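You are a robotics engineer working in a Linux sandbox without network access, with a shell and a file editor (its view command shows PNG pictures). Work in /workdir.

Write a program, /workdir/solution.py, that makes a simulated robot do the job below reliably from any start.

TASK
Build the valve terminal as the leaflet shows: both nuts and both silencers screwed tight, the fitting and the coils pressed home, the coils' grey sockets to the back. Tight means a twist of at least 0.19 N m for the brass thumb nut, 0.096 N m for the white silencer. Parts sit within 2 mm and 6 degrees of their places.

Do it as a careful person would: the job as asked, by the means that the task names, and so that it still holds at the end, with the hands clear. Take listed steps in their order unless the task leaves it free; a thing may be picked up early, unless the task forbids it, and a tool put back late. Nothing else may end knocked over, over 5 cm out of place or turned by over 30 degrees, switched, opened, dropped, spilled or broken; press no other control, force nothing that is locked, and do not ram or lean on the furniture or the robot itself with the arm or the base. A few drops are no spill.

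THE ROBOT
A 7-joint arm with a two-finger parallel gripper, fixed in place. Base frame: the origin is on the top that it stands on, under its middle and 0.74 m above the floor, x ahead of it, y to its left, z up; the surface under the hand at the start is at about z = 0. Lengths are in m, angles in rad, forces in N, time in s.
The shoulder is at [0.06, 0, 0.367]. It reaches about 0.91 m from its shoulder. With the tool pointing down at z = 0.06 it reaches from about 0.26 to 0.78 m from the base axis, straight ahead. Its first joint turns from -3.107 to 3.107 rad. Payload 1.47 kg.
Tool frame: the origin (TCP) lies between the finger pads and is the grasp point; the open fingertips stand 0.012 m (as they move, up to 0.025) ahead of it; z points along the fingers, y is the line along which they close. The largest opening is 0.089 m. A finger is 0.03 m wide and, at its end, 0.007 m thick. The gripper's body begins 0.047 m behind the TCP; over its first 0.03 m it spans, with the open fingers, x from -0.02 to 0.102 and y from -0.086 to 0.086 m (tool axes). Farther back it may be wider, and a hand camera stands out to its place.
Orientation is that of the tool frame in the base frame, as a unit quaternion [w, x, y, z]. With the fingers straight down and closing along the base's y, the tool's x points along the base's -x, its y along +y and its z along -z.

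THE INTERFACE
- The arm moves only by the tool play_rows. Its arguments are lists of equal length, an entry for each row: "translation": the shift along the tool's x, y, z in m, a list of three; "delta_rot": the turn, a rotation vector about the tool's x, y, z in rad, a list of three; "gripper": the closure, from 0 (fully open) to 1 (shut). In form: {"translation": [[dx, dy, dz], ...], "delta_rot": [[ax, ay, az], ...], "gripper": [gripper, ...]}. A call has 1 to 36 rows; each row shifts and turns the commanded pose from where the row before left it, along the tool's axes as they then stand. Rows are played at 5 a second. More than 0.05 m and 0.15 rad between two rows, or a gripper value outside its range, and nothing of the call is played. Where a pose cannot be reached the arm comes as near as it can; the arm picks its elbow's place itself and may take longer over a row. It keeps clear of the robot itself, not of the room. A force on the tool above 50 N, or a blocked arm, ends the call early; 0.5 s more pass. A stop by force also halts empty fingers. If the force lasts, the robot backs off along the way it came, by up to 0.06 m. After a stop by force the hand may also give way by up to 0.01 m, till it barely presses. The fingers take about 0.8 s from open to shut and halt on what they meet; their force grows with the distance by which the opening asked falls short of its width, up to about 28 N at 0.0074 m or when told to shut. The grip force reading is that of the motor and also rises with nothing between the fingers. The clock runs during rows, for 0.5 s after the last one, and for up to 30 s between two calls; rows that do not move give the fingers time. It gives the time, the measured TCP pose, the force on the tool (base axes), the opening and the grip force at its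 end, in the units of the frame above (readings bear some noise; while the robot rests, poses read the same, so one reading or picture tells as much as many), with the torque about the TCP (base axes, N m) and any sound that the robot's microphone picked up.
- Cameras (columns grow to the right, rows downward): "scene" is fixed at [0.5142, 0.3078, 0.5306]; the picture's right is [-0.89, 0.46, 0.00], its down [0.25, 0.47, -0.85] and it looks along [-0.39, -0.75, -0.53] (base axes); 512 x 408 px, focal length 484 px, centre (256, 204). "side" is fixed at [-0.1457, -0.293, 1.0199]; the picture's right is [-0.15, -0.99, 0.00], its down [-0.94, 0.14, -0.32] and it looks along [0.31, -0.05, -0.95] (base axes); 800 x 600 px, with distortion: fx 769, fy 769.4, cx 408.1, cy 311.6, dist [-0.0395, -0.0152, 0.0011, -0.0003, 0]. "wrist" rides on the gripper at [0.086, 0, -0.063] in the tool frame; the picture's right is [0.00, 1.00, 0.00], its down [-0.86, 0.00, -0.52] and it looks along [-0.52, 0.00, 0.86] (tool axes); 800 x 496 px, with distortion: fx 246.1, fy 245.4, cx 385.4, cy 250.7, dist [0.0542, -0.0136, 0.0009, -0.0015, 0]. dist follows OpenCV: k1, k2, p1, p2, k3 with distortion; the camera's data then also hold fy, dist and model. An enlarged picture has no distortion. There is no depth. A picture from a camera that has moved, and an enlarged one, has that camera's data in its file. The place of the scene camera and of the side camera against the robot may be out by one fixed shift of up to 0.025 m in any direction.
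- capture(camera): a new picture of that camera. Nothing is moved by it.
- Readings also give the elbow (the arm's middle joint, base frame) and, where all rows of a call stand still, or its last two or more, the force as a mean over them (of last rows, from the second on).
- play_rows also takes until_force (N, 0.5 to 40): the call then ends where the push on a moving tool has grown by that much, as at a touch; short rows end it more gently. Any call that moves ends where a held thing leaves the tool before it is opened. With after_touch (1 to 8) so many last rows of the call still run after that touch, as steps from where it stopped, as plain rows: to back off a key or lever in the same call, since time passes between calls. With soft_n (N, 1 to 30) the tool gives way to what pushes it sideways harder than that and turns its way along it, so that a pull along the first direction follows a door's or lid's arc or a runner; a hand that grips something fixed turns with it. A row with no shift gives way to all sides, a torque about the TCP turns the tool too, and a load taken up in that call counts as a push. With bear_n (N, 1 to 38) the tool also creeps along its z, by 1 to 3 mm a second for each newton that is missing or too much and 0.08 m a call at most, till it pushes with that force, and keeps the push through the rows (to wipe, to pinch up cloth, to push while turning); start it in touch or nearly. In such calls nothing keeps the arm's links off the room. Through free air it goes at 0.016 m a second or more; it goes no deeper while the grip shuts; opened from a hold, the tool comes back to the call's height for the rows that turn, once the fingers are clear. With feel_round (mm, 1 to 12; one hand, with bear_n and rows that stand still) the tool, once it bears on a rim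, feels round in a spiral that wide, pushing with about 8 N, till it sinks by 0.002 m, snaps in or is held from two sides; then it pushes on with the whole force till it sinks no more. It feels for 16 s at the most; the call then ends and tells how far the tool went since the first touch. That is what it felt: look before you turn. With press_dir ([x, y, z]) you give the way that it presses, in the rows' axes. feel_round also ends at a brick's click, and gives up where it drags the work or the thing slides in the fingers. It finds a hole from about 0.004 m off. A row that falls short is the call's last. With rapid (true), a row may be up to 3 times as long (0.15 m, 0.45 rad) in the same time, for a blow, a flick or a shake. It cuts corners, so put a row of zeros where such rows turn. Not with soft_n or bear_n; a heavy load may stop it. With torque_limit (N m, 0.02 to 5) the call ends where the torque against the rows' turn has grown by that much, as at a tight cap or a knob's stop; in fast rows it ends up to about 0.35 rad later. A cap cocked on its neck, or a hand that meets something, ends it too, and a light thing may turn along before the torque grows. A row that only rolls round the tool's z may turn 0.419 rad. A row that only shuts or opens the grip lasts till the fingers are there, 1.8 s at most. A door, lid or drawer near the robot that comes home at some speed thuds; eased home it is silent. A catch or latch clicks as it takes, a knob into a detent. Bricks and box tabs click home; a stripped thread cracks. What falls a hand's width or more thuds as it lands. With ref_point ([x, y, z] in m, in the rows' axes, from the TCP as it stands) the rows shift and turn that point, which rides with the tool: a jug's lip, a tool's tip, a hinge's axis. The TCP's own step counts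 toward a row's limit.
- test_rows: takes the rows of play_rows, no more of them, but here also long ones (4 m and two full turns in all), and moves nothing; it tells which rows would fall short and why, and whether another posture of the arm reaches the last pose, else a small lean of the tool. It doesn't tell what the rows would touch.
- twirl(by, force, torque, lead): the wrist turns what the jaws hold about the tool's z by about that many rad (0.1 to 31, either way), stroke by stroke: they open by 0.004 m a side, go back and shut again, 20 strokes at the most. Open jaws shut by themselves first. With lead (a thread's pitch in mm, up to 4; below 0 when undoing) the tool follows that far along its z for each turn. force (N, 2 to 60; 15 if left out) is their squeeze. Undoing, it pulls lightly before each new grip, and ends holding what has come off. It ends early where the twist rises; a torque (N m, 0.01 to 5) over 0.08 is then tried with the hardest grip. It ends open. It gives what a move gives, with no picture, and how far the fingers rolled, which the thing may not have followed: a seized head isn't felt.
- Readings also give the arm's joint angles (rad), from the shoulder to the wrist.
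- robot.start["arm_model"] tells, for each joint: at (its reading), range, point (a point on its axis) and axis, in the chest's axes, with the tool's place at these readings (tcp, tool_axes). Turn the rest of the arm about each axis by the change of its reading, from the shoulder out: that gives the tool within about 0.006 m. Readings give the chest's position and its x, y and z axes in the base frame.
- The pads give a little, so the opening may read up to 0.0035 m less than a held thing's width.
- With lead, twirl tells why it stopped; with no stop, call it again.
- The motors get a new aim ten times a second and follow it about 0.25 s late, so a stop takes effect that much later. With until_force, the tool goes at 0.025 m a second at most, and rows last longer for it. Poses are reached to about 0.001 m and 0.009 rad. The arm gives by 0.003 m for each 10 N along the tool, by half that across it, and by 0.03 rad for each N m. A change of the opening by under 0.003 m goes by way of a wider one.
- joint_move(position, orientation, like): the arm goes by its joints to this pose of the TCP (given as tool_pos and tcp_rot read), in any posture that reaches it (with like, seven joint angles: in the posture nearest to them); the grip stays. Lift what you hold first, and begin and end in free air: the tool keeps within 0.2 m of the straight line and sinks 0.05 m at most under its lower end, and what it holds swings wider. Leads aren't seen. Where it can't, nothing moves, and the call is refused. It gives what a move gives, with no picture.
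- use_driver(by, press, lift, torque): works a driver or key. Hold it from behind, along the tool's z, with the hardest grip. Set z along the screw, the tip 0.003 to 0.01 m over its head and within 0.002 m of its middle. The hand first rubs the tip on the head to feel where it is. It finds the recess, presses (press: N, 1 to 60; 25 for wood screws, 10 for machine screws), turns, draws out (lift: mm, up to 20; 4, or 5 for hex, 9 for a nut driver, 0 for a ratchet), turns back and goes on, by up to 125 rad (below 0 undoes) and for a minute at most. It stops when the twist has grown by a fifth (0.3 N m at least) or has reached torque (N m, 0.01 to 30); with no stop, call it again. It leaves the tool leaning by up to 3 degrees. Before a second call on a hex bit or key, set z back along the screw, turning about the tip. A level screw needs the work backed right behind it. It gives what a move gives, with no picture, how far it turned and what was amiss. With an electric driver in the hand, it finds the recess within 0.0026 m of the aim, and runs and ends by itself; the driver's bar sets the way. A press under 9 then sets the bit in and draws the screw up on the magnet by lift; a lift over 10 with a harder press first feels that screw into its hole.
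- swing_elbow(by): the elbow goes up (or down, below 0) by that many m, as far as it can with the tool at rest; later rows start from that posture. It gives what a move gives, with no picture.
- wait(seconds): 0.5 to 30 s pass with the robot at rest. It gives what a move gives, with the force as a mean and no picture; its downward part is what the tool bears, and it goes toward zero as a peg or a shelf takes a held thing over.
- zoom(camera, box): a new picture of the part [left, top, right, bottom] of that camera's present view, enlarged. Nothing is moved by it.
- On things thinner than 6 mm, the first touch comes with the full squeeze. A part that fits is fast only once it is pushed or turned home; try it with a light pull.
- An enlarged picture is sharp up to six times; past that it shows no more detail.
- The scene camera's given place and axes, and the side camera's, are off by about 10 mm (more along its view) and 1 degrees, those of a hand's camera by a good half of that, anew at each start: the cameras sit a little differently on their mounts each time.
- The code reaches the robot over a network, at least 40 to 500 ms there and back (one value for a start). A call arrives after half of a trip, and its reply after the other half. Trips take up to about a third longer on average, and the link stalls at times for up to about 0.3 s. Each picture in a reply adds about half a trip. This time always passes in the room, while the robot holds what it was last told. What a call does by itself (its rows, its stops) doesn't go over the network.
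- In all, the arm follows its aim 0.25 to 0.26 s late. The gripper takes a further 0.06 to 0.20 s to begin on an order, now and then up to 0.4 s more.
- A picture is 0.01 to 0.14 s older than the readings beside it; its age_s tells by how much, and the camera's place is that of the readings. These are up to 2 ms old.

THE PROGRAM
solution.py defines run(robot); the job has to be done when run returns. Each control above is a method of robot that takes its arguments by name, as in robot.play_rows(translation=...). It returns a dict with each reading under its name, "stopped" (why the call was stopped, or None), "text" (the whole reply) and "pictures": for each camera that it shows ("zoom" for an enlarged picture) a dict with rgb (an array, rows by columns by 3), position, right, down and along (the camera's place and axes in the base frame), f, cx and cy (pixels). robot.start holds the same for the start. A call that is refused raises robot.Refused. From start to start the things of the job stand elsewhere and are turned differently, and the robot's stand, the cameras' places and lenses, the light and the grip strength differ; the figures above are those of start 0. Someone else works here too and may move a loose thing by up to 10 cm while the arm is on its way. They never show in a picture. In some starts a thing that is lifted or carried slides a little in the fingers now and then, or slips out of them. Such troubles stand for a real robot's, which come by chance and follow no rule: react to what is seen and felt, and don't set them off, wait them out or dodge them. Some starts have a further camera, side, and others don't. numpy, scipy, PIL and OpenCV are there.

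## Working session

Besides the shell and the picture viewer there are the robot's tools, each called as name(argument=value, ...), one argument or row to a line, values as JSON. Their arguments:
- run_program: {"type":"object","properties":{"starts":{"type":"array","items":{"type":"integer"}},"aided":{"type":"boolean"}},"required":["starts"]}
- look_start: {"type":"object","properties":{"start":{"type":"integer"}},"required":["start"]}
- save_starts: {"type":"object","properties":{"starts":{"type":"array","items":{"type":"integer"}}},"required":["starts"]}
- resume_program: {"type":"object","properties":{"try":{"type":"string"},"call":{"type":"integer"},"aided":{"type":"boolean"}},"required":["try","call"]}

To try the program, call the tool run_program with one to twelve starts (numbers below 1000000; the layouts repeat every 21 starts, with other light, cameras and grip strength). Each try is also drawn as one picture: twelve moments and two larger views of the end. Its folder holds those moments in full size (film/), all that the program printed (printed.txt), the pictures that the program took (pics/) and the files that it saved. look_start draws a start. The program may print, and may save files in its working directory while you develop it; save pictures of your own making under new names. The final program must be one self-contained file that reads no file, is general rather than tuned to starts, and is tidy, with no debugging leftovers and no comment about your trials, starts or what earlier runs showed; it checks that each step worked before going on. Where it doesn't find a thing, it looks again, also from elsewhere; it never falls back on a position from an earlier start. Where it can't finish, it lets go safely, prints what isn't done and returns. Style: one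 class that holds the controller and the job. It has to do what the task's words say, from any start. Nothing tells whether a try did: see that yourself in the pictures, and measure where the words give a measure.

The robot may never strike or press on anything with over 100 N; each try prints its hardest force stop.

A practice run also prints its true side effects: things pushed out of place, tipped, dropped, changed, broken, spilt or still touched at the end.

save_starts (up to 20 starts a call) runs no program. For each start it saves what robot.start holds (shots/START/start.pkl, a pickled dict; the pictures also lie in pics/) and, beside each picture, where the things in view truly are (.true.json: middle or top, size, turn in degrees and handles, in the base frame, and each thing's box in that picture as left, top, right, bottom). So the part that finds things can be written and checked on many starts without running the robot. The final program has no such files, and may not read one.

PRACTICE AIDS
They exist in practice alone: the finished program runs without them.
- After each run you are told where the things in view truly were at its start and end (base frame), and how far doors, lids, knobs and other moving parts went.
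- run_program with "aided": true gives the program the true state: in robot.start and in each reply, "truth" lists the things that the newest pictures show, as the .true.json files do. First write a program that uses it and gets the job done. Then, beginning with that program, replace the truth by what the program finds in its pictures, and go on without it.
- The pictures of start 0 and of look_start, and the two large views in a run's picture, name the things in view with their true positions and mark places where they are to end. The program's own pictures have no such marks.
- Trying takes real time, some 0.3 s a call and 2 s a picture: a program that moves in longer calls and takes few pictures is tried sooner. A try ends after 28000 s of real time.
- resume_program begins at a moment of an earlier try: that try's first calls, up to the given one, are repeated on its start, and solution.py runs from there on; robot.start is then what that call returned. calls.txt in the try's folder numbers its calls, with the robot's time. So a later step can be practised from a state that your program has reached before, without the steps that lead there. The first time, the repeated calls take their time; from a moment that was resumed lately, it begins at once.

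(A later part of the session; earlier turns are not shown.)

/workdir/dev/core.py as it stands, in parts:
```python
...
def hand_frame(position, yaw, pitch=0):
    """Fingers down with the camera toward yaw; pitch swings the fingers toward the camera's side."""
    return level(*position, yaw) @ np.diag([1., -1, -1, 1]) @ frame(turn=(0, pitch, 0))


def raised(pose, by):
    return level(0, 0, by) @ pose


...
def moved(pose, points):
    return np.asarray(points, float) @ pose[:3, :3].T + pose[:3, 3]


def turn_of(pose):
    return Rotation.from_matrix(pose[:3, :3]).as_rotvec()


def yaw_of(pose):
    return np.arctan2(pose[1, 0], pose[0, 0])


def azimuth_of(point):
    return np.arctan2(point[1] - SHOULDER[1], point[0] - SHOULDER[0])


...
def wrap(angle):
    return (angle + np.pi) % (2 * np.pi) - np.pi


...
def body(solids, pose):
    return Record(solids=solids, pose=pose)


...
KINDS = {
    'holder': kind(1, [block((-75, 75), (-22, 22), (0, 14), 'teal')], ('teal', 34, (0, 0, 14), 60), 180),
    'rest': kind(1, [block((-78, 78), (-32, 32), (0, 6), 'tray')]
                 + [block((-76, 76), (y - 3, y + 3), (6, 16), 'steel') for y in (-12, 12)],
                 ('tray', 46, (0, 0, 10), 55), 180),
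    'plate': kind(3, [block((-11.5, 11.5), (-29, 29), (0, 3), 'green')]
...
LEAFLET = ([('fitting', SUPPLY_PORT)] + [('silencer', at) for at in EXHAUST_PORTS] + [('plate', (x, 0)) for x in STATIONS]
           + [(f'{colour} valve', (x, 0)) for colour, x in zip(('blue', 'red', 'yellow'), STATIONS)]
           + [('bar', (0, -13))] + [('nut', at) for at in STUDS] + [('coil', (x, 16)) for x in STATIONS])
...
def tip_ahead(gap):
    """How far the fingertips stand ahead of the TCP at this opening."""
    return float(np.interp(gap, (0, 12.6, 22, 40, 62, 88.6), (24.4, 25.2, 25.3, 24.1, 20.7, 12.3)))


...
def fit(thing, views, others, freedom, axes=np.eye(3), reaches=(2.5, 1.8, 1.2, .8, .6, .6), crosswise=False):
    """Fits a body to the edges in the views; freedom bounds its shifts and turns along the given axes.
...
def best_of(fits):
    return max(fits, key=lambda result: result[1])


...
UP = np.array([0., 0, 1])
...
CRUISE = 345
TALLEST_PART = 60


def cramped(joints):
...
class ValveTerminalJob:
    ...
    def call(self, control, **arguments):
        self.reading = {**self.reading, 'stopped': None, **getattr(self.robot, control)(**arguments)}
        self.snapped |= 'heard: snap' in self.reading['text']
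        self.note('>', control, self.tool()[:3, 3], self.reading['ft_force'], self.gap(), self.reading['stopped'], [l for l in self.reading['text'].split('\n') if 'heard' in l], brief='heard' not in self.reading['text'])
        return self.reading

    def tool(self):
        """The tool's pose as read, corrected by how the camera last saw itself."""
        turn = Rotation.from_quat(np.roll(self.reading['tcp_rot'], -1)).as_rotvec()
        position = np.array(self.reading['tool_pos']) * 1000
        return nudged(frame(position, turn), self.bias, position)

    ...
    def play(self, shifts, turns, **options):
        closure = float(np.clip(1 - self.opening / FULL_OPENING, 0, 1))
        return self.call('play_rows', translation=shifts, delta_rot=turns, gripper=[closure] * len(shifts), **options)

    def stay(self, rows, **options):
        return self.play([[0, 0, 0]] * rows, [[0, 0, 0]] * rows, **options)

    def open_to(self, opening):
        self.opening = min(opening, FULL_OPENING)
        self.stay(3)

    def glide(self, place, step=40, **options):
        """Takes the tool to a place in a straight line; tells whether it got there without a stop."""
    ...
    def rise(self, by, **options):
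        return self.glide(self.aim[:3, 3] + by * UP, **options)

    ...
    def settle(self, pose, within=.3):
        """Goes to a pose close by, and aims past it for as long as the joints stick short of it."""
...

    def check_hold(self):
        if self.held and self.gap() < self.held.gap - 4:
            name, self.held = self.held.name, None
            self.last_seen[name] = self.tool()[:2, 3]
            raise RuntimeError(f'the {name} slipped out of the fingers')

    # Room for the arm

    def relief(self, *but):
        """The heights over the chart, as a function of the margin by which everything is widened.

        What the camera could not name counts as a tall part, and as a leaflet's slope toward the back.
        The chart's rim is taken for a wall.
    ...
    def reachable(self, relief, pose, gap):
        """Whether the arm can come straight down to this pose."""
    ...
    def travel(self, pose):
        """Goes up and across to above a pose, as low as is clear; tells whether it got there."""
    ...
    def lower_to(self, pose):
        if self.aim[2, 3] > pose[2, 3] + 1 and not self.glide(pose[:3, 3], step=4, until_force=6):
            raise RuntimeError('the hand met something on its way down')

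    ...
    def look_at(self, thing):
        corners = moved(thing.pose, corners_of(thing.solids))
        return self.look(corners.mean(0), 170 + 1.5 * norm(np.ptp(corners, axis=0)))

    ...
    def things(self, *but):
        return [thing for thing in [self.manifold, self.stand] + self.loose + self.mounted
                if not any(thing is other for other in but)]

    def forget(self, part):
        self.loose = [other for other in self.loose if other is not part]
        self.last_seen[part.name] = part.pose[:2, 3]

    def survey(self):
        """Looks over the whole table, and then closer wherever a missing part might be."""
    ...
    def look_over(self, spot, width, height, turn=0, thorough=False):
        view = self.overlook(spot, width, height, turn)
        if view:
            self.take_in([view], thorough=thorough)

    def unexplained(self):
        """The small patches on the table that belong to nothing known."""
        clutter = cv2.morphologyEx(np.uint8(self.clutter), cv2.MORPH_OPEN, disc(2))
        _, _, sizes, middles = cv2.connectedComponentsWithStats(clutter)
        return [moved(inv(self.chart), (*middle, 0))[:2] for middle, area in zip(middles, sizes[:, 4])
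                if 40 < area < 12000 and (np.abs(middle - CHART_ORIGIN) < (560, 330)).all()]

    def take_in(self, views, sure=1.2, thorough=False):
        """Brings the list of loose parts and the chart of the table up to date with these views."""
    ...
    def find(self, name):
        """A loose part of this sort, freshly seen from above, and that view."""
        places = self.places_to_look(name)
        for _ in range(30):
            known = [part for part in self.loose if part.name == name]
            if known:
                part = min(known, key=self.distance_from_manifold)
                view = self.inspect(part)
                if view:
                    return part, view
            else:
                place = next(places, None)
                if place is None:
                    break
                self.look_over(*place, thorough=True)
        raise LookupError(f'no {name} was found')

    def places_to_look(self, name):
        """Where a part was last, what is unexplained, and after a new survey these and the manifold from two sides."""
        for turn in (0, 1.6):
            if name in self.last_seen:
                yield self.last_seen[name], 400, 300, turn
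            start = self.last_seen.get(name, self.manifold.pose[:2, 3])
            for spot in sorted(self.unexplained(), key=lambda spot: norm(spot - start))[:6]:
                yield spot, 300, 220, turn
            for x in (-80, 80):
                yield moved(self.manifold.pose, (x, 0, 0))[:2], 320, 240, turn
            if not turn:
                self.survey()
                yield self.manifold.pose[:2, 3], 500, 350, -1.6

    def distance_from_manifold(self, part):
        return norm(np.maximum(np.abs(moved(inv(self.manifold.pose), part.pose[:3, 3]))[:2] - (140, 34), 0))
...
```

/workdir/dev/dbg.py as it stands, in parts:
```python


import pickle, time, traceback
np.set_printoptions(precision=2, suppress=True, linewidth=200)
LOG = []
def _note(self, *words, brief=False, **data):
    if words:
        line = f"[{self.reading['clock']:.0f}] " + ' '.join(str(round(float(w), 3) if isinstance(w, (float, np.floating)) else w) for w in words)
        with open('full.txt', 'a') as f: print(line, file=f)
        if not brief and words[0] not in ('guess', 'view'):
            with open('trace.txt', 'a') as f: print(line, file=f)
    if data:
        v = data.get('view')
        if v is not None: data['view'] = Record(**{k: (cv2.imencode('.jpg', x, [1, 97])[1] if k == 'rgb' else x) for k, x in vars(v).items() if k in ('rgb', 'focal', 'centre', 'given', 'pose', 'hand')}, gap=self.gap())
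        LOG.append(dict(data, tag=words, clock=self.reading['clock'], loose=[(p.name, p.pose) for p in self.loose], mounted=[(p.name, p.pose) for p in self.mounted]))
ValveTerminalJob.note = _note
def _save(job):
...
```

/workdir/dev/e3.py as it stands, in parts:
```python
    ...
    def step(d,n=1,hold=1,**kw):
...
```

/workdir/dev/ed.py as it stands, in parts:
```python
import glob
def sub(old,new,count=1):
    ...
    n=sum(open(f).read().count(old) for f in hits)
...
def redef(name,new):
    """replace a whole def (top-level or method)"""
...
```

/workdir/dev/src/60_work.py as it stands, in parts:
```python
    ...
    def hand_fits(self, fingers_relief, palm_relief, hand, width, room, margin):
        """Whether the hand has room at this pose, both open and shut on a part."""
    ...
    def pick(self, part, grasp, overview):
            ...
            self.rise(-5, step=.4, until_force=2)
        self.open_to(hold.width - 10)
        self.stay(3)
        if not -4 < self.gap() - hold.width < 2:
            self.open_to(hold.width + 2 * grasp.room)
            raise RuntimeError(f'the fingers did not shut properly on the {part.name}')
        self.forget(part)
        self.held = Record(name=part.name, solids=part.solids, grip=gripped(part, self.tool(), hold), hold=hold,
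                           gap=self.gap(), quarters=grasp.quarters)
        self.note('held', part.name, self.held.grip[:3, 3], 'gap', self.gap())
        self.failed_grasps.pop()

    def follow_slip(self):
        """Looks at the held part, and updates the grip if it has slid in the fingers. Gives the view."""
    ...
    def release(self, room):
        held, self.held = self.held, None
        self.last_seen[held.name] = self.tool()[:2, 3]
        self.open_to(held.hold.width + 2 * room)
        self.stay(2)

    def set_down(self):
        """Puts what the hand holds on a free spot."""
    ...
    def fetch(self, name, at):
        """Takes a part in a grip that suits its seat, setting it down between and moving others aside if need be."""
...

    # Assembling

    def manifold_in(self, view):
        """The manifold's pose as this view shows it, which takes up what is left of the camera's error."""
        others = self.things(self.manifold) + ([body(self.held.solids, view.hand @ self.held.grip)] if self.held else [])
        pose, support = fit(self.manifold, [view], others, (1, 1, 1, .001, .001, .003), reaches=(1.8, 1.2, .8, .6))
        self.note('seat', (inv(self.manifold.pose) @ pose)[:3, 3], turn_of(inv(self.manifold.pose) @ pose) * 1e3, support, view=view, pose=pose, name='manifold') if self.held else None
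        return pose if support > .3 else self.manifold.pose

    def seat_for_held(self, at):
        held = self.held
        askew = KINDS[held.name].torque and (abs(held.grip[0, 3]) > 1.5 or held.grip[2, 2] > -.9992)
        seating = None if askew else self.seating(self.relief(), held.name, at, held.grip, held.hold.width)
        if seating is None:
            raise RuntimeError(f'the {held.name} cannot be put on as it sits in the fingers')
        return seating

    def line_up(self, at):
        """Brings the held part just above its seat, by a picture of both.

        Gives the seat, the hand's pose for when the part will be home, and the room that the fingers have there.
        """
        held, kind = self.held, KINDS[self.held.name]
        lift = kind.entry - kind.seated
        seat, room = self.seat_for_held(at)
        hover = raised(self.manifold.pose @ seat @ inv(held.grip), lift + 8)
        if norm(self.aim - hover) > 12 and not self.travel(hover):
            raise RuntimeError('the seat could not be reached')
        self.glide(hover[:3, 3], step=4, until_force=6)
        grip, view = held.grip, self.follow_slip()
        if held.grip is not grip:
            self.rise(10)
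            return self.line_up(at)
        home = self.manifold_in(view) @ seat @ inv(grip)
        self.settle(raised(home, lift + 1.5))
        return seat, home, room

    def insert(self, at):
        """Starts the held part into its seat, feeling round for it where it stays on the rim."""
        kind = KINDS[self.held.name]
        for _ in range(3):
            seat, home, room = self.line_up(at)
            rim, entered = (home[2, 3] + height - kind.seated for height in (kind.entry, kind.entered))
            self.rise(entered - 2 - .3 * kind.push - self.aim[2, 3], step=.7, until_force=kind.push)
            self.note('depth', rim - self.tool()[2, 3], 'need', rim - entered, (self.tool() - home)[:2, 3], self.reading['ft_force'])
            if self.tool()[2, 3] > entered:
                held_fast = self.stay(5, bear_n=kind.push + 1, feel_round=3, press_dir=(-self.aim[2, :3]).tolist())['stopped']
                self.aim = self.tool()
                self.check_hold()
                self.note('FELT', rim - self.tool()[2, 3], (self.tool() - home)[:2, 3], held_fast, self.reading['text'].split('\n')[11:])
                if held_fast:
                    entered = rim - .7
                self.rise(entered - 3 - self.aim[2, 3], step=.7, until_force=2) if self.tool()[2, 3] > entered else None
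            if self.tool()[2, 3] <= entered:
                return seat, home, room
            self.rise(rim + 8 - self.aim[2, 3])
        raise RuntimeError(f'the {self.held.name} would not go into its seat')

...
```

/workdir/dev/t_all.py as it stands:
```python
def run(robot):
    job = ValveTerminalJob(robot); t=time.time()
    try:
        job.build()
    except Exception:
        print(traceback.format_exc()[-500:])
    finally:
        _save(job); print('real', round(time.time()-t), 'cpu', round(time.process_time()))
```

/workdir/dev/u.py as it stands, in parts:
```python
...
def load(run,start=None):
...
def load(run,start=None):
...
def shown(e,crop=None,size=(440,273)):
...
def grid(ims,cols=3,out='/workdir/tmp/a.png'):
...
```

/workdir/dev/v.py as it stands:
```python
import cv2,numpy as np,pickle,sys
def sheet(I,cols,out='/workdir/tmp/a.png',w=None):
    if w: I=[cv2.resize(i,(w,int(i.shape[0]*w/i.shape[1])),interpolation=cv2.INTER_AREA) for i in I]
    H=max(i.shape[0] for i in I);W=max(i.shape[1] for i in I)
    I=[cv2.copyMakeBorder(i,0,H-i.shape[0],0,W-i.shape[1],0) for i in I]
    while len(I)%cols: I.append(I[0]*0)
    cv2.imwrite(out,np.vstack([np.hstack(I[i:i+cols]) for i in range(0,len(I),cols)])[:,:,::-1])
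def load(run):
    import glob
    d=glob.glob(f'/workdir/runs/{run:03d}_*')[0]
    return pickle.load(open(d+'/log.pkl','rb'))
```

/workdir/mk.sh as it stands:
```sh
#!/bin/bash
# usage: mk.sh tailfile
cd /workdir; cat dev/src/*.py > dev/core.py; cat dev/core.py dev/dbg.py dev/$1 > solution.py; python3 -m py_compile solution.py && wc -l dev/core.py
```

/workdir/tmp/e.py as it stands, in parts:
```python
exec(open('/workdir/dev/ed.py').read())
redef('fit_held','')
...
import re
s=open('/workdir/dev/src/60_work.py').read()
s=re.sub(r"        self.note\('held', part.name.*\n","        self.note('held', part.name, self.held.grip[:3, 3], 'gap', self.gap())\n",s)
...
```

```bash
cd /workdir; python3 - <<'E'
exec(open('/workdir/dev/ed.py').read())
s=open('/workdir/dev/src/60_work.py').read()
s=s[:s.index('    # Assembling')]
open('/workdir/dev/src/60_work.py','w').write(s.rstrip('\n')+'\n')
open('/workdir/dev/src/70_build.py','w').write('''
    # Assembling

    def manifold_in(self, view):
        """The manifold's pose as this view shows it, which takes up what is left of the camera's error."""
        others = self.things(self.manifold)
        if self.held:
            others.append(body(self.held.solids, view.hand @ self.held.grip))
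        pose, support = fit(self.manifold, [view], others, (1, 1, 1, .001, .001, .003), reaches=(1.8, 1.2, .8, .6))
        self.note('seat', (inv(self.manifold.pose) @ pose)[:3, 3], turn_of(inv(self.manifold.pose) @ pose) * 1e3, support, view=view, pose=pose, name='manifold') if self.held else None
        return pose if support > .3 else self.manifold.pose

    def line_up(self, at):
        """Brings the held part just above its seat, by a picture of both.

        Gives the seat, the hand's pose for when the part will be home, and the room that the fingers have there.
        """
        held, kind = self.held, KINDS[self.held.name]
        lift = kind.entry - kind.seated
        for _ in range(3):
            grip = held.grip
            askew = kind.torque and (abs(grip[0, 3]) > 1.5 or grip[2, 2] > -.9992)
            seating = None if askew else self.seating(self.relief(), held.name, at, grip, held.hold.width)
            if seating is None:
                break
            seat, room = seating
            hover = raised(self.manifold.pose @ seat @ inv(grip), lift + 8)
            if norm(self.aim - hover) > 12 and not self.travel(hover):
                raise RuntimeError('the seat could not be reached')
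            self.glide(hover[:3, 3], step=4, until_force=6)
            view = self.follow_slip()
            if held.grip is grip:
                home = self.manifold_in(view) @ seat @ inv(grip)
                self.settle(raised(home, lift + 1.5))
                return seat, home, room
            self.rise(15)
        raise RuntimeError(f'the {held.name} cannot be put on as it sits in the fingers')

    def feel_round(self, force):
        """Feels round on a rim for the seat; tells whether the part sank in or is held from two sides."""
        caught = self.stay(5, bear_n=force, feel_round=3, press_dir=(-self.aim[2, :3]).tolist())['stopped']
        self.note('FELT', (self.tool() - self.aim)[:3, 3], caught)
        self.aim = self.tool()
        self.check_hold()
        return bool(caught)

    def insert(self, at):
        """Starts the held part into its seat, and gives what line_up gives."""
        kind = KINDS[self.held.name]
        for _ in range(3):
            seat, home, room = self.line_up(at)
            rim, entered = (home[2, 3] + height - kind.seated for height in (kind.entry, kind.entered))
            self.rise(entered - 2 - .3 * kind.push - self.aim[2, 3], step=.7, until_force=kind.push)
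            self.note('depth', rim - self.tool()[2, 3], 'need', rim - entered, (self.tool() - home)[:2, 3], self.reading['ft_force'])
            if self.tool()[2, 3] > entered and self.feel_round(kind.push + 1):
                entered = rim - .7
            if self.tool()[2, 3] > entered:
                self.rise(entered - 3 - self.aim[2, 3], step=.7, until_force=2)
            if self.tool()[2, 3] <= entered:
                return seat, home, room
            self.rise(rim + 8 - self.aim[2, 3])
        raise RuntimeError(f'the {self.held.name} would not go into its seat')

    def put_on(self, name, at):
        """Fetches a part and pushes it on. A threaded one is only started, and stays in the fingers."""
        kind = KINDS[name]
        self.fetch(name, at)
        self.snapped = False
        seat, home, room = self.insert(at)
        if not kind.torque:
            self.rise(min(home[2, 3] - 2 - self.aim[2, 3], 0), step=1.5, until_force=7)
            self.note('pushed', self.tool()[2, 3] - home[2, 3], self.reading['ft_force'], self.snapped)
            self.release(room)
        self.mounted.append(Record(name=name, solids=kind.solids, pose=self.manifold.pose @ seat, at=at,
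                                   home=home[:3, 3], height=self.tool()[2, 3] - home[2, 3], tight=False))

    def stroke(self, home, torque, most=STROKE):
        """Screws on, keeping the camera away from the arm, and rolls back; tells whether the torque was reached."""
        outward = azimuth_of(home)
        by = float(np.clip(wrap(yaw_of(self.aim) - outward) + STROKE / 2, .5, most))
        reply = self.call('twirl', by=by, lead=1, torque=torque, force=20)
        self.note('twirl', torque, self.tool()[:3, 3] - home, self.gap(), reply['text'].split('\\n')[12:], brief='stopped' not in reply['text'] and 'nothing' not in reply['text'])
        self.aim, self.opening = self.tool(), self.gap() - 3.6
        if 'nothing' in reply['text'] or 'its limit' in reply['text']:
            self.open_to(32)
            raise RuntimeError('the part could not be turned')
        back = wrap(outward - yaw_of(self.aim)) + STROKE / 2
        rows = int(abs(back) / .4) + 1
        self.play([[0, 0, 0]] * rows, [[0, 0, -back / rows]] * rows)
        self.aim = hand_frame(home + UP * max(self.aim[2, 3] - home[2], -.6), outward + STROKE / 2)
        if norm((self.tool() - self.aim)[:3, 3]) > .9:
            self.settle(self.aim, .6)
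        return 'torque asked for' in reply['text']

    def screw(self, part):
        """Turns a started part down till it is tight. Fingers too weak for the torque are asked for a little less."""
        kind = KINDS[part.name]
        if not self.held:
            hand = hand_frame(part.home + UP * part.height, azimuth_of(part.home) + STROKE / 2)
            self.open_to(kind.pinches[0].width + 9)
            if not self.travel(raised(hand, 35)):
                raise RuntimeError(f'the {part.name} could not be reached')
            self.lower_to(raised(hand, 35))
            self.settle(raised(hand, 35), .6)
            self.lower_to(hand)
        self.held = None
        for share in [1] * (4 + int(part.height * 2 * np.pi / STROKE)) + [.92, .92, .86, .86]:
            part.tight = self.stroke(part.home, share * kind.torque)
            if part.tight:
                self.stroke(part.home, 1.12 * kind.torque, most=1.2)
                break

    def height_seen(self, part):
        """Rises and looks: how far a part stands above its place, or None if the picture does not show it there."""
        self.rise(35)
        view = self.look_at(part)
        place = self.manifold_in(view) @ inv(self.manifold.pose) @ part.pose
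        freedom = .1, .1, 2, .01, .01, .01 if KINDS[part.name].period else 0
        pose, support = best_of(fit(body(part.solids, raised(place, by)), [view], self.things(self.manifold, part),
                                    freedom, crosswise=True) for by in (0, 3, 7))
        self.note('VERIFY', part.name, (inv(place) @ pose)[:3, 3], turn_of(inv(place) @ pose) * 57.3, support, view=view, pose=pose, name=part.name)
        return (pose - place)[2, 3] if support > .42 and (inv(place) @ pose)[2, 2] > .998 else None

    def height_felt(self, part, force):
        """Presses on a part with the fingertips: how far it then stands above its place."""
        top = max(solid.corners[:, 2].max() for solid in part.solids if np.ptp(solid.corners[:, 0]) > 12)
        relief = self.relief()
        yaws = sorted(yaw_of(part.pose) + np.arange(4) * np.pi / 2,
                      key=lambda yaw: abs(wrap(yaw - azimuth_of(part.pose[:3, 3]))))
        for gap, offset, yaw in product((0, 14), (0, -8), yaws):
            hand = hand_frame(moved(part.pose, (0, offset, top + tip_ahead(gap))), yaw)
            if self.hand_fits(relief, relief, raised(hand, 2.5), gap, 0, 2) and self.reachable(relief, hand, gap):
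                self.open_to(gap)
                if self.travel(raised(hand, 12)):
                    break
        else:
            raise RuntimeError(f'the {part.name} could not be pressed home')
        if self.glide(hand[:3, 3] + 12 * UP, step=4, until_force=4):
            self.settle(raised(hand, 12), .8)
        self.rise(hand[2, 3] - 3 - .4 * force - self.aim[2, 3], step=1, until_force=force)
        height = self.tool()[2, 3] - hand[2, 3]
        self.note('PRESSED', part.name, height, self.reading['ft_force'], self.snapped)
        self.rise(30)
        return height

    def measure(self, part):
        """Finds how far a part stands above its place: by sight, and in doubt by pressing on it."""
        kind = KINDS[part.name]
        height = self.height_seen(part)
        if height is None or abs(height) > 1.3 or (kind.snaps and not self.snapped):
            height = self.height_felt(part, 32 if kind.snaps else 10)
        part.height = height

    def mount_part(self, name, at):
        """Does what is left to do of one step of the leaflet, and checks that the part is home."""
        kind = KINDS[name]
        if self.held:
            self.set_down()
        if not any(part.name == name and part.at == at for part in self.mounted):
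            self.put_on(name, at)
        part = self.mounted[-1]
        try:
            if kind.torque and not part.tight:
                self.screw(part)
        except RuntimeError as trouble:
            print(f'While screwing: {trouble}.')
        self.measure(part)
        if kind.torque and -1.7 < part.height < kind.entered - kind.seated + 1:
            part.tight &= part.height < 1.7
            if not part.tight:
                raise RuntimeError(f'the {name} is not tight')
        elif abs(part.height) > 1.7:
            self.mounted.pop()
            self.last_seen[name] = [part.pose[:2, 3]]
            if part.height > 0:
                self.loose.append(Record(name=name, solids=part.solids, pose=raised(part.pose, part.height)))
            raise RuntimeError(f'the {name} is not home')

    def keep_trying(self, step, *arguments):
        """Repeats a step until it works; tells whether it did."""
        for _ in range(8):
            try:
                step(*arguments)
                return True
            except Exception as trouble:
                self.note('TROUBLE', trouble, '' if isinstance(trouble, RuntimeError) else traceback.format_exc())
                print(f'Trouble: {trouble}.')
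        return False

    def let_go(self):
        """Leaves whatever is in the fingers on the table or right below, and takes the hand clear."""
        if self.held and not self.keep_trying(lambda: self.held and self.set_down()):
            self.rise(-self.aim[2, 3], step=3, until_force=4)
            self.release(5)
        self.rise(100)

    def build(self):
        steps = list(LEAFLET)
        if self.keep_trying(self.locate_manifold) and self.keep_trying(self.survey):
            while steps and self.keep_trying(self.mount_part, *steps[0]):
                steps.pop(0)
        self.keep_trying(self.let_go)
        print('Not done: ' + ', '.join(name for name, _ in steps) + '.' if steps else 'The valve terminal is built.')
''')
sub("TALLEST_PART = 60\n","TALLEST_PART = 60\nSTROKE = 2.8\n")
redef('check_hold','''
    def check_hold(self):
        """Notices when the held part is gone; it then lies somewhere along the last move."""
        if self.held and self.gap() < self.held.gap - 4:
            held, self.held = self.held, None
            way = self.tool()[:2, 3] - held.spot
            self.last_seen[held.name] = np.linspace(held.spot, held.spot + way, 1 + round(norm(way) / 150))
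            self.open_to(held.gap + 4)
            raise RuntimeError(f'the {held.name} slipped out of the fingers')
        if self.held:
            self.held.spot = self.tool()[:2, 3]
''')
sub("gap=self.gap(), quarters=grasp.quarters)","gap=self.gap(), quarters=grasp.quarters, spot=point[:2])")
sub("self.last_seen[part.name] = part.pose[:2, 3]","self.last_seen[part.name] = [part.pose[:2, 3]]")
sub("        self.last_seen[held.name] = self.tool()[:2, 3]\n        self.open_to(held.hold.width + 2 * room)","        self.last_seen[held.name] = [held.spot]\n        self.open_to(held.hold.width + 2 * room)")
redef('places_to_look','''
    def places_to_look(self, name):
        """Where a part was last, what is unexplained and the manifold; after a new survey all again, from the side."""
        lasts = self.last_seen.get(name, [self.manifold.pose[:2, 3]])
        for turn in (0, 1.6):
            for spot in lasts:
                yield spot, 400, 300, turn
            for spot in sorted(self.unexplained(), key=lambda spot: norm(spot - lasts[0]))[:6]:
                yield spot, 300, 220, turn
            for x in (-80, 80):
                yield moved(self.manifold.pose, (x, 0, 0))[:2], 320, 240, turn
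            if not turn:
                self.survey()
                yield self.manifold.pose[:2, 3], 500, 350, -1.6
''')
sub("            self.take_in([view], thorough=thorough)","            self.take_in([view], 1.08 if turn else 1.2, thorough)")
E
./mk.sh t_all.py; python3 -m pyflakes dev/core.py 2>&1 | head
```

```text
1648 dev/core.py
python3.13: No module named pyflakes
```

run_program(
  starts=[11,16,14,17,19,4],
)

```text
start 11: the program ran to its end; ended at 1620 s after 692 calls; force stops 0; side effects: none; picture: runs/024_start11/film.png
truly, at the start (base frame, m): green seal plate middle [0.314, 0.035, 0.018], turned -72.0 degrees; blue valve middle [0.061, -0.165, 0.029], turned -53.0 degrees; green seal plate middle [0.331, -0.016, 0.018], turned -72.0 degrees; red valve middle [0.175, -0.162, 0.029], turned -39.0 degrees; green seal plate middle [0.347, -0.067, 0.018], turned -72.0 degrees; yellow valve middle [0.189, -0.048, 0.029], turned 174.0 degrees; clamp bar middle [0.15, -0.319, 0.006], turned -117.0 degrees; black solenoid coil middle [0.428, -0.514, 0.013], turned -76.0 degrees; black solenoid coil middle [0.35, -0.476, 0.013], turned 141.0 degrees; black solenoid coil middle [0.006, -0.509, 0.013], turned 57.0 degrees; brass thumb nut middle [0.375, -0.137, 0.011], turned 78.0 degrees; brass thumb nut middle [0.409, -0.456, 0.011], turned -63.0 degrees; white silencer middle [0.288, -0.561, 0.01], turned -72.0 degrees; white silencer middle [0.327, -0.348, 0.022], turned 1.0 degrees; blue supply fitting middle [0.06, -0.522, 0.014], turned -27.0 degrees; fitting holder middle [0.22, -0.565, 0.007], turned -88.0 degrees
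truly, at the end (base frame, m): green seal plate middle [0.249, -0.331, 0.032], turned -90.0 degrees; blue valve middle [0.25, -0.254, 0.062], turned -89.0 degrees; green seal plate middle [0.25, -0.293, 0.032], turned -90.0 degrees; red valve middle [0.25, -0.292, 0.062], turned -89.0 degrees; green seal plate middle [0.25, -0.255, 0.032], turned -90.0 degrees; yellow valve middle [0.25, -0.33, 0.062], turned -91.0 degrees; clamp bar middle [0.237, -0.293, 0.069], turned -90.0 degrees; black solenoid coil middle [0.271, -0.292, 0.076], turned -89.0 degrees; black solenoid coil middle [0.271, -0.254, 0.076], turned -90.0 degrees; black solenoid coil middle [0.271, -0.331, 0.076], turned -90.0 degrees; brass thumb nut middle [0.237, -0.227, 0.086], turned 37.0 degrees; brass thumb nut middle [0.237, -0.359, 0.086], turned -84.0 degrees; white silencer middle [0.256, -0.397, 0.045], turned 149.0 degrees; white silencer middle [0.256, -0.189, 0.045], turned 2.0 degrees; blue supply fitting middle [0.271, -0.225, 0.035], turned 63.0 degrees; leaflet middle [0.567, -0.287, 0.133], turned -91.0 degrees
Trouble: the coil slipped out of the fingers.
The valve terminal is built.
real 1334 cpu 321

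start 16: the program ran to its end; ended at 2092 s after 759 calls; force stops 0; side effects: none; picture: runs/024_start16/film.png
truly, at the start (base frame, m): green seal plate middle [0.206, 0.055, 0.018], turned -93.0 degrees; blue valve middle [0.37, 0.075, 0.029], turned -9.0 degrees; green seal plate middle [0.203, 0.001, 0.018], turned -93.0 degrees; red valve middle [0.047, -0.284, 0.029], turned -151.0 degrees; green seal plate middle [0.2, -0.053, 0.018], turned -93.0 degrees; yellow valve middle [0.088, -0.389, 0.029], turned -62.0 degrees; clamp bar middle [0.373, -0.193, 0.006], turned 89.0 degrees; black solenoid coil middle [0.254, -0.669, 0.013], turned 76.0 degrees; black solenoid coil middle [0.309, -0.645, 0.013], turned 136.0 degrees; black solenoid coil middle [0.048, -0.543, 0.013], turned -46.0 degrees; brass thumb nut middle [0.245, -0.468, 0.011], turned -36.0 degrees; brass thumb nut middle [0.296, -0.23, 0.011], turned 166.0 degrees; white silencer middle [0.105, -0.527, 0.022], turned -95.0 degrees; white silencer middle [0.297, -0.524, 0.022], turned 64.0 degrees; blue supply fitting middle [0.295, -0.352, 0.014], turned 97.0 degrees; fitting holder middle [0.17, -0.548, 0.007], turned -90.0 degrees
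truly, at the end (base frame, m): green seal plate middle [0.2, -0.331, 0.032], turned 90.0 degrees; blue valve middle [0.2, -0.255, 0.062], turned -90.0 degrees; green seal plate middle [0.2, -0.293, 0.032], turned -90.0 degrees; red valve middle [0.2, -0.292, 0.062], turned -90.0 degrees; green seal plate middle [0.2, -0.254, 0.032], turned -90.0 degrees; yellow valve middle [0.2, -0.33, 0.062], turned -90.0 degrees; clamp bar middle [0.189, -0.273, 0.082], turned 90.0 degrees; black solenoid coil middle [0.254, -0.669, 0.013], turned 76.0 degrees; black solenoid coil middle [0.309, -0.645, 0.013], turned 136.0 degrees; black solenoid coil middle [0.048, -0.543, 0.013], turned -46.0 degrees; brass thumb nut middle [0.245, -0.468, 0.011], turned -36.0 degrees; brass thumb nut middle [0.296, -0.23, 0.011], turned 166.0 degrees; white silencer middle [0.206, -0.396, 0.045], turned -71.0 degrees; white silencer middle [0.206, -0.188, 0.045], turned 67.0 degrees; blue supply fitting middle [0.221, -0.224, 0.035], turned 143.0 degrees; fitting holder middle [0.17, -0.548, 0.007], turned -90.0 degrees
Trouble: the bar is not where it was.
Trouble: the bar is not home.
Trouble: no bar was found.
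Trouble: no bar was found.
Trouble: no bar was found.
Trouble: no bar was found.
Trouble: no bar was found.
Trouble: no bar was found.
Not done: bar, nut, nut, coil, coil, coil.
real 1911 cpu 766

start 14: the program ran to its end; ended at 1398 s after 624 calls; force stops 0; side effects: none; picture: runs/024_start14/film.png
truly, at the start (base frame, m): green seal plate middle [0.325, 0.286, 0.018], turned -68.0 degrees; blue valve middle [0.268, 0.039, 0.029], turned 5.0 degrees; green seal plate middle [0.346, 0.236, 0.018], turned -68.0 degrees; red valve middle [0.225, 0.138, 0.029], turned -82.0 degrees; green seal plate middle [0.366, 0.186, 0.018], turned -68.0 degrees; yellow valve middle [0.419, -0.195, 0.029], turned 99.0 degrees; clamp bar middle [0.295, -0.091, 0.006], turned 121.0 degrees; black solenoid coil middle [0.654, -0.146, 0.013], turned -17.0 degrees; black solenoid coil middle [0.64, -0.213, 0.013], turned -147.0 degrees; black solenoid coil middle [0.448, -0.266, 0.013], turned -169.0 degrees; brass thumb nut middle [0.588, -0.018, 0.011], turned 123.0 degrees; brass thumb nut middle [0.484, 0.081, 0.011], turned -49.0 degrees; white silencer middle [0.682, -0.191, 0.022], turned -109.0 degrees; white silencer middle [0.512, -0.201, 0.015], turned 56.0 degrees; blue supply fitting middle [0.768, -0.296, 0.014], turned 90.0 degrees; seal rest middle [0.346, 0.236, 0.008], turned -68.0 degrees
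truly, at the end (base frame, m): green seal plate middle [0.446, -0.092, 0.032], turned 135.0 degrees; blue valve middle [0.392, -0.038, 0.062], turned -44.0 degrees; green seal plate middle [0.419, -0.065, 0.032], turned 135.0 degrees; red valve middle [0.419, -0.066, 0.062], turned -44.0 degrees; green seal plate middle [0.392, -0.038, 0.032], turned 135.0 degrees; yellow valve middle [0.446, -0.092, 0.062], turned -44.0 degrees; clamp bar middle [0.41, -0.074, 0.069], turned 135.0 degrees; black solenoid coil middle [0.433, -0.05, 0.076], turned -44.0 degrees; black solenoid coil middle [0.46, -0.077, 0.076], turned -45.0 degrees; black solenoid coil middle [0.407, -0.023, 0.076], turned -45.0 degrees; brass thumb nut middle [0.456, -0.121, 0.086], turned 82.0 degrees; brass thumb nut middle [0.363, -0.028, 0.086], turned -89.0 degrees; white silencer middle [0.35, 0.013, 0.045], turned -107.0 degrees; white silencer middle [0.497, -0.135, 0.045], turned 87.0 degrees; blue supply fitting middle [0.386, -0.002, 0.035], turned 22.0 degrees; leaflet middle [0.687, 0.098, 0.133], turned -48.0 degrees
The valve terminal is built.
real 1031 cpu 94

start 17: the program ran to its end; ended at 452 s after 180 calls; force stops 0; side effects: none; picture: runs/024_start17/film.png
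truly, at the start (base frame, m): green seal plate middle [0.312, 0.129, 0.018], turned -15.0 degrees; blue valve middle [0.303, 0.315, 0.029], turned 69.0 degrees; green seal plate middle [0.364, 0.115, 0.018], turned -15.0 degrees; red valve middle [0.38, -0.19, 0.029], turned -26.0 degrees; green seal plate middle [0.416, 0.101, 0.018], turned -15.0 degrees; yellow valve middle [0.184, -0.038, 0.029], turned 103.0 degrees; clamp bar middle [0.498, 0.012, 0.006], turned -104.0 degrees; black solenoid coil middle [0.733, -0.156, 0.013], turned 54.0 degrees; black solenoid coil middle [0.688, -0.276, 0.013], turned 52.0 degrees; black solenoid coil middle [0.718, -0.348, 0.013], turned 94.0 degrees; brass thumb nut middle [0.411, -0.265, 0.011], turned -42.0 degrees; brass thumb nut middle [0.8, -0.211, 0.011], turned -1.0 degrees; white silencer middle [0.626, -0.085, 0.022], turned 137.0 degrees; white silencer middle [0.617, -0.199, 0.022], turned 95.0 degrees; blue supply fitting middle [0.52, -0.362, 0.014], turned -109.0 degrees; seal rest middle [0.364, 0.115, 0.008], turned -15.0 degrees
truly, at the end (base frame, m): green seal plate middle [0.312, 0.129, 0.018], turned -15.0 degrees; blue valve middle [0.303, 0.315, 0.029], turned 69.0 degrees; green seal plate middle [0.364, 0.115, 0.018], turned -15.0 degrees; red valve middle [0.38, -0.19, 0.029], turned -26.0 degrees; green seal plate middle [0.416, 0.101, 0.018], turned -15.0 degrees; yellow valve middle [0.184, -0.038, 0.029], turned 103.0 degrees; clamp bar middle [0.498, 0.012, 0.006], turned -104.0 degrees; black solenoid coil middle [0.733, -0.156, 0.013], turned 54.0 degrees; black solenoid coil middle [0.688, -0.276, 0.013], turned 52.0 degrees; black solenoid coil middle [0.718, -0.348, 0.013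], turned 94.0 degrees; brass thumb nut middle [0.411, -0.265, 0.011], turned -42.0 degrees; brass thumb nut middle [0.8, -0.211, 0.011], turned -1.0 degrees; white silencer middle [0.532, -0.17, 0.045], turned 137.0 degrees; white silencer middle [0.385, -0.023, 0.045], turned 101.0 degrees; blue supply fitting middle [0.421, -0.038, 0.035], turned -42.0 degrees; seal rest middle [0.364, 0.115, 0.008], turned -15.0 degrees
Trouble: no way was found to take the plate.
Trouble: no way was found to take the plate.
Trouble: no way was found to take the plate.
Trouble: no way was found to take the plate.
Trouble: no way was found to take the plate.
Trouble: no way was found to take the plate.
Trouble: no way was found to take the plate.
Trouble: no way was found to take the plate.
Not done: plate, plate, plate, blue valve, red valve, yellow valve, bar, nut, nut, coil, coil, coil.
real 428 cpu 73

start 19: the program ran to its end; ended at 1311 s after 622 calls; force stops 0; side effects: none; picture: runs/024_start19/film.png
truly, at the start (base frame, m): green seal plate middle [0.329, 0.113, 0.018], turned -44.0 degrees; blue valve middle [0.323, -0.215, 0.029], turned -42.0 degrees; green seal plate middle [0.367, 0.075, 0.018], turned -44.0 degrees; red valve middle [0.307, 0.265, 0.029], turned 83.0 degrees; green seal plate middle [0.406, 0.037, 0.018], turned -44.0 degrees; yellow valve middle [0.206, 0.052, 0.029], turned 173.0 degrees; clamp bar middle [0.51, -0.042, 0.006], turned -56.0 degrees; black solenoid coil middle [0.635, -0.17, 0.013], turned 4.0 degrees; black solenoid coil middle [0.511, -0.127, 0.013], turned -23.0 degrees; black solenoid coil middle [0.72, -0.149, 0.013], turned 6.0 degrees; brass thumb nut middle [0.709, -0.358, 0.011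], turned -75.0 degrees; brass thumb nut middle [0.381, -0.228, 0.011], turned -82.0 degrees; white silencer middle [0.74, -0.304, 0.022], turned 17.0 degrees; white silencer middle [0.676, -0.441, 0.022], turned 165.0 degrees; blue supply fitting middle [0.645, -0.226, 0.014], turned 95.0 degrees; leaflet middle [0.584, 0.103, 0.133], turned -47.0 degrees
truly, at the end (base frame, m): green seal plate middle [0.447, -0.163, 0.032], turned -45.0 degrees; blue valve middle [0.392, -0.109, 0.062], turned -44.0 degrees; green seal plate middle [0.419, -0.135, 0.032], turned -45.0 degrees; red valve middle [0.419, -0.135, 0.062], turned -45.0 degrees; green seal plate middle [0.392, -0.11, 0.032], turned -45.0 degrees; yellow valve middle [0.446, -0.163, 0.062], turned -46.0 degrees; clamp bar middle [0.41, -0.145, 0.069], turned -45.0 degrees; black solenoid coil middle [0.434, -0.12, 0.076], turned -45.0 degrees; black solenoid coil middle [0.406, -0.094, 0.076], turned -44.0 degrees; black solenoid coil middle [0.461, -0.148, 0.076], turned -45.0 degrees; brass thumb nut middle [0.457, -0.192, 0.086], turned -90.0 degrees; brass thumb nut middle [0.363, -0.098, 0.086], turned -102.0 degrees; white silencer middle [0.35, -0.058, 0.045], turned 20.0 degrees; white silencer middle [0.497, -0.205, 0.045], turned 172.0 degrees; blue supply fitting middle [0.386, -0.073, 0.035], turned 139.0 degrees; leaflet middle [0.584, 0.103, 0.133], turned -47.0 degrees
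The valve terminal is built.
real 1033 cpu 95

start 4: the program ran to its end; ended at 472 s after 230 calls; force stops 0; side effects: none; picture: runs/024_start4/film.png
truly, at the start (base frame, m): green seal plate middle [0.302, 0.078, 0.018], turned -48.0 degrees; blue valve middle [0.352, -0.236, 0.029], turned 115.0 degrees; green seal plate middle [0.338, 0.038, 0.018], turned -48.0 degrees; red valve middle [0.269, 0.167, 0.029], turned -179.0 degrees; green seal plate middle [0.374, -0.003, 0.018], turned -48.0 degrees; yellow valve middle [0.336, -0.113, 0.029], turned -166.0 degrees; clamp bar middle [0.564, -0.023, 0.006], turned 141.0 degrees; black solenoid coil middle [0.522, -0.343, 0.013], turned -15.0 degrees; black solenoid coil middle [0.492, -0.292, 0.013], turned -8.0 degrees; black solenoid coil middle [0.652, -0.495, 0.013], turned 94.0 degrees; brass thumb nut middle [0.419, -0.278, 0.011], turned -126.0 degrees; brass thumb nut middle [0.632, -0.164, 0.011], turned -99.0 degrees; white silencer middle [0.72, -0.499, 0.022], turned -114.0 degrees; white silencer middle [0.584, -0.402, 0.022], turned 28.0 degrees; blue supply fitting middle [0.594, -0.284, 0.018], turned -82.0 degrees
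truly, at the end (base frame, m): green seal plate middle [0.302, 0.078, 0.018], turned -48.0 degrees; blue valve middle [0.352, -0.236, 0.029], turned 115.0 degrees; green seal plate middle [0.338, 0.038, 0.018], turned -48.0 degrees; red valve middle [0.269, 0.167, 0.029], turned -179.0 degrees; green seal plate middle [0.374, -0.003, 0.018], turned -48.0 degrees; yellow valve middle [0.336, -0.113, 0.029], turned -166.0 degrees; clamp bar middle [0.564, -0.023, 0.006], turned 141.0 degrees; black solenoid coil middle [0.522, -0.343, 0.013], turned -15.0 degrees; black solenoid coil middle [0.492, -0.292, 0.013], turned -8.0 degrees; black solenoid coil middle [0.652, -0.495, 0.013], turned 94.0 degrees; brass thumb nut middle [0.419, -0.278, 0.011], turned -126.0 degrees; brass thumb nut middle [0.632, -0.164, 0.011], turned -99.0 degrees; white silencer middle [0.47, 0.093, 0.01], turned 149.0 degrees; white silencer middle [0.456, -0.094, 0.045], turned 53.0 degrees; blue supply fitting middle [0.492, -0.108, 0.035], turned 8.0 degrees; seal rest middle [0.338, 0.038, 0.008], turned -48.0 degrees
While screwing: the part could not be turned.
Trouble: the silencer is not home.
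Trouble: the free spot could not be reached.
Trouble: the free spot could not be reached.
Trouble: the free spot could not be reached.
Trouble: the free spot could not be reached.
Trouble: the free spot could not be reached.
Trouble: the free spot could not be reached.
Trouble: the free spot could not be reached.
Trouble: the free spot could not be reached.
Trouble: the free spot could not be reached.
Trouble: the free spot could not be reached.
Trouble: the free spot could not be reached.
Trouble: the free spot could not be reached.
Trouble: the free spot could not be reached.
Trouble: the free spot could not be reached.
Trouble: the free spot could not be reached.
Not done: silencer, plate, plate, plate, blue valve, red valve, yellow valve, bar, nut, nut, coil, coil, coil.
real 455 cpu 85
```

```bash
cd /workdir; grep -n -m1 "inspect bar" runs/024_start16/trace.txt; grep -A32 -m1 "inspect bar" runs/024_start16/trace.txt | cut -c1-170; echo; grep -v -E "cal |mount|given|found" runs/024_start4/trace.txt | cut -c1-250 | sed -n 12,60p; echo; tail -12 runs/024_start17/trace.txt | cut -c1-150
```

```text
122:[775] inspect bar [ 372.84 -193.87    0.05] 0.964
[775] inspect bar [ 372.84 -193.87    0.05] 0.964
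[775] plan bar -4.906 -1 pitch 0.0 roll 0 side 0 room 2.5 width 16
[784] near bar [0.01 0.03 0.22] 0.014
[784] TROUBLE the bar is not where it was 
[788] still bar 0.243
[788] found bar 1.481 [ 382.01 -112.46    0.08] 1.0
[793] inspect bar [ 382.17 -117.35    0.13] 0.671
[793] plan bar -5.885 -1 pitch 8.0 roll 0 side 0 room 4.5 width 16
[804] near bar [-0.09  0.5   1.05] 0.599
[811] held bar [17.24 -0.   30.71] gap 15.8
[816] steady 0.092
[816] slid? [-1.83 -0.    1.53] [  0.   -10.14  -0.  ] 0.234
[816] seat [-1.61  0.1   0.67] [0.03 0.02 0.01] 0.479
[824] depth 7.545 need 6.0 [ 0.64 -0.81] [0.5, 0.4, -0.5]
[825] pushed 12.255 [0.3, -0.2, 0.9] False
[829] VERIFY bar [0.   0.   2.97] [-0.   -0.   -0.04] 0.102
[836] PRESSED bar 12.166 [-1.1, -1.2, 1.7] False
[837] TROUBLE the bar is not home 
[841] inspect bar [ 188.23 -294.03   75.17] 0.453
[850] stereo bar [ 189.21 -295.16   61.6 ] 1.854 0.261
[1055] TROUBLE no bar was found Traceback (most recent call last):
  File "solution.py", line 1628, in keep_trying
    step(*arguments)
    ~~~~^^^^^^^^^^^^
  File "solution.py", line 1605, in mount_part
    self.put_on(name, at)
    ~~~~~~~~~~~^^^^^^^^^^
  File "solution.py", line 1512, in put_on
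    self.fetch(name, at)
    ~~~~~~~~~~^^^^^^^^^^
  File "solution.py", line 1429, in fetch
    part, view = self.find(name)
                 ~~~~~~~~~^^^^^^

[143] PRESSED fitting -0.186 [-2.5, 0.5, 3.3] True
[149] inspect silencer [ 582.86 -402.29   -0.  ] 0.87
[149] plan silencer -9.948 -1 pitch 0.0 roll 0 side 0 room 7 width 19.7
[156] near silencer [ 0.05  0.06 -0.02] 0.778
[166] held silencer [-0.13 -0.   36.93] gap 20.1
[173] steady 0.73
[173] seat [-0.03  0.09 -0.33] [-0.02 -0.01  0.11] 0.769
[178] depth 4.286 need 2.4 [-0.56  0.33] [0.4, -1.1, 0.2]
[267] twirl 0.14 [-0.66  0.13  0.51] 29.5 ['fingers rolled: 0.559', 'strokes: 2', 'stopped: the twist at the wrist rose to the torque asked for']
[279] twirl 0.157 [-0.46  0.23  0.31] 29.4 ['fingers rolled: 0.035', 'strokes: 2', 'stopped: the twist at the wrist rose to the torque asked for']
[282] VERIFY silencer [-0.01 -0.01 -0.33] [-0.04  0.03  0.  ] 0.703
[287] inspect silencer [ 718.96 -499.41    0.  ] 0.864
[287] plan silencer 2.93 0 pitch 33.0 roll 0 side 0 room 7 width 19.7
[296] near silencer [-0.07  0.02  0.02] 0.595
[304] held silencer [-8.58 -0.   34.91] gap 19.9
[309] steady 0.671
[318] set down silencer [ 401.16 -366.17   -0.16] 1.0
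[324] inspect silencer [ 400.56 -365.95    0.  ] 0.872
[324] plan silencer -9.986 -1 pitch 0.0 roll 0 side 0 room 7 width 19.7
[330] near silencer [ 0.04  0.05 -0.11] 0.799
[341] held silencer [-0.48  0.   36.94] gap 19.9
[347] steady 0.727
[347] seat [-0.06  0.38  0.13] [ 0.13  0.06 -1.13] 0.619
[356] depth 2.631 need 2.4 [ 0.41 -0.22] [-2.6, -1.1, -0.3]
[368] twirl 0.14 [ 0.11 -0.02  5.37] 0.0 ['fingers rolled: 0.0', 'strokes: 0', 'stopped: the jaws are shut, and hold nothing']
[371] VERIFY silencer [-0.   -0.   -0.04] [-0.01  0.01 -0.  ] 0.245
[383] PRESSED silencer -7.105 [-0.6, -0.7, 0.1] False
[384] TROUBLE the silencer is not home 
[395] inspect silencer [652.32 -67.37  11.11] 0.804
[395] plan silencer 12.961 1 pitch 0.0 roll 0 side 0 room 7 width 19.7
[405] near silencer [-0.28  0.38  0.13] 0.666
[412] held silencer [15.57  0.   21.21] gap 19.6
[412] plan silencer 12.0 1 pitch 0.0 roll 0 side 0 room 7 width 19.7
[412] plan silencer 12.0 1 pitch 0.0 roll 0 side 0 room 7 width 19.7
[412] plan silencer 12.0 1 pitch 0.0 roll 0 side 0 room 7 width 19.7
[412] plan silencer 12.0 1 pitch 0.0 roll 0 side 0 room 7 width 19.7
[412] plan silencer 12.0 1 pitch 0.0 roll 0 side 0 room 7 width 19.7
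[412] plan silencer 12.0 1 pitch 0.0 roll 0 side 0 room 7 width 19.7
[412] plan silencer 12.0 1 pitch 0.0 roll 0 side 0 room 7 width 19.7
[412] plan silencer 12.0 1 pitch 0.0 roll 0 side 0 room 7 width 19.7
[412] plan silencer 12.0 1 pitch 0.0 roll 0 side 0 room 7 width 19.7
[412] plan silencer 5.821 0 pitch -33.0 roll 0 side 0 room 7 width 19.7
[420] steady 0.606
[427] set down silencer [481.81 111.48  10.69] -0.002
[433] inspect silencer [481.21 111.77   9.72] 0.779
[435] stereo silencer [481.3  111.88  12.17] 93.506 0.674
[435] plan silencer 5.02 0 pitch -33.0 roll 0 side 0 room 7 width 19.7
[446] near silencer [ 0.06  0.11 -1.56] 0.686
[453] held silencer [-14.   -0.   32.6] gap 19.9

[437] inspect plate [415.24 100.74  16.1 ] 0.858
[437] TROUBLE no way was found to take the plate 
[439] inspect plate [415.25 100.7   16.14] 0.846
[439] TROUBLE no way was found to take the plate 
[442] inspect plate [415.22 100.71  16.17] 0.85
[442] TROUBLE no way was found to take the plate 
[444] inspect plate [415.25 100.7   16.19] 0.846
[444] TROUBLE no way was found to take the plate 
[446] inspect plate [415.22 100.69  16.23] 0.825
[446] TROUBLE no way was found to take the plate 
[449] inspect plate [415.16 100.7   16.25] 0.829
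[449] TROUBLE no way was found to take the plate 
```

```bash
cd /workdir; grep -v -E "guess|view" runs/024_start4/full.txt | awk -F'[][]' '$2>=347 && $2<=371' | cut -c1-170; grep -E "no route|refused" runs/024_start4/trace.txt | head -3; cat > tmp/q.py <<'E'
exec(open('/workdir/dev/u.py').read())
d=load(24,16); E=[e for e in d['log'] if 774<e['clock']<851 and e['tag'][0] in('inspect','near','steady','VERIFY','stereo')]
d=load(24,17); E2=[e for e in d['log'] if e['tag'][0]=='inspect'][-1]
d=load(24,4); E3=[e for e in d['log'] if 340<e['clock']<372 and e['tag'][0] in('steady','VERIFY')]
grid([shown(e,size=(480,298)) for e in E+[E2]+E3],3)
E
python3 tmp/q.py
```

```text
[347] > play_rows [ 603.17 -241.77   74.34] [-0.5, -0.2, 0.9] 19.9 None []
[347] > zoom [ 603.17 -241.77   74.34] [-0.5, -0.2, 0.9] 19.9 None []
[347] steady 0.727
[347] seat [-0.06  0.38  0.13] [ 0.13  0.06 -1.13] 0.619
[349] > joint_move [ 602.72 -240.63   68.74] [0.0, -0.2, 0.1] 19.9 None []
[349] miss [-0.41 -0.48 -0.17] [ 2.76 -0.35  0.41]
[350] > joint_move [ 601.82 -242.23   68.44] [-0.1, -0.4, 0.6] 19.9 None []
[350] miss [0.49 1.12 0.13] [ 2.76 -0.35  0.41]
[351] > joint_move [ 602.22 -240.53   68.04] [-0.4, 0.3, -0.4] 19.9 None []
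[351] miss [ 0.09 -0.58  0.53] [ 2.76 -0.35 -1.53]
[352] > joint_move [ 601.82 -241.33   69.54] [0.0, 0.3, 0.0] 19.9 None []
[352] miss [ 0.49  0.22 -0.97] [-5.49 -0.34  0.41]
[352] > joint_move [ 602.82 -240.53   68.34] [0.5, 0.3, -0.5] 19.9 None []
[352] miss [-0.51 -0.58  0.23] [-5.49 -0.34 -1.53]
[356] > play_rows [ 602.72 -241.33   64.44] [-2.6, -1.1, -0.3] 19.9 stopped in row 11: the force on the tool changed by as much as was asked; the commanded pose now lies 
[356] depth 2.631 need 2.4 [ 0.41 -0.22] [-2.6, -1.1, -0.3]
[362] > twirl [ 603.82 -240.63   66.04] [-0.1, -0.4, -0.1] 29.8 None []
[362] twirl 0.14 [1.51 0.48 5.67] 29.8 ['fingers rolled: 1.326', 'strokes: 2']
[365] > play_rows [ 604.22 -239.93   65.94] [-0.5, -0.8, -0.8] 26.5 None []
[366] > joint_move [ 602.32 -241.23   65.64] [-0.2, -0.1, 0.3] 26.5 None []
[366] miss [-0.01  0.12  0.4 ] [-1.12  2.82  1.48]
[368] > twirl [ 602.42 -241.13   65.74] [0.1, -0.3, 0.5] 0.0 the jaws are shut, and hold nothing []
[368] twirl 0.14 [ 0.11 -0.02  5.37] 0.0 ['fingers rolled: 0.0', 'strokes: 0', 'stopped: the jaws are shut, and hold nothing']
[370] > play_rows [ 602.42 -241.13   65.64] [-0.2, 0.4, -0.2] 32.0 None []
[371] > play_rows [ 602.42 -241.63  103.24] [0.2, 0.5, -0.7] 32.0 None []
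[371] > zoom [ 602.42 -241.63  103.24] [0.2, 0.5, -0.7] 32.0 None []
[371] VERIFY silencer [-0.   -0.   -0.04] [-0.01  0.01 -0.  ] 0.245
[455] refused [475.39  72.8  109.73] [-0.27  0.66  0.03  2.03  0.89  1.28 -2.71] it found no way there; nothing moved
[455] refused [475.39  72.8  106.62] [-0.27  0.66  0.03  2.02  0.89  1.28 -2.72] it found no way there; nothing moved
[455] refused [475.39  72.8  106.62] [-0.27  0.66  0.03  2.02  0.89  1.28 -2.72] it found no way there; nothing moved
```

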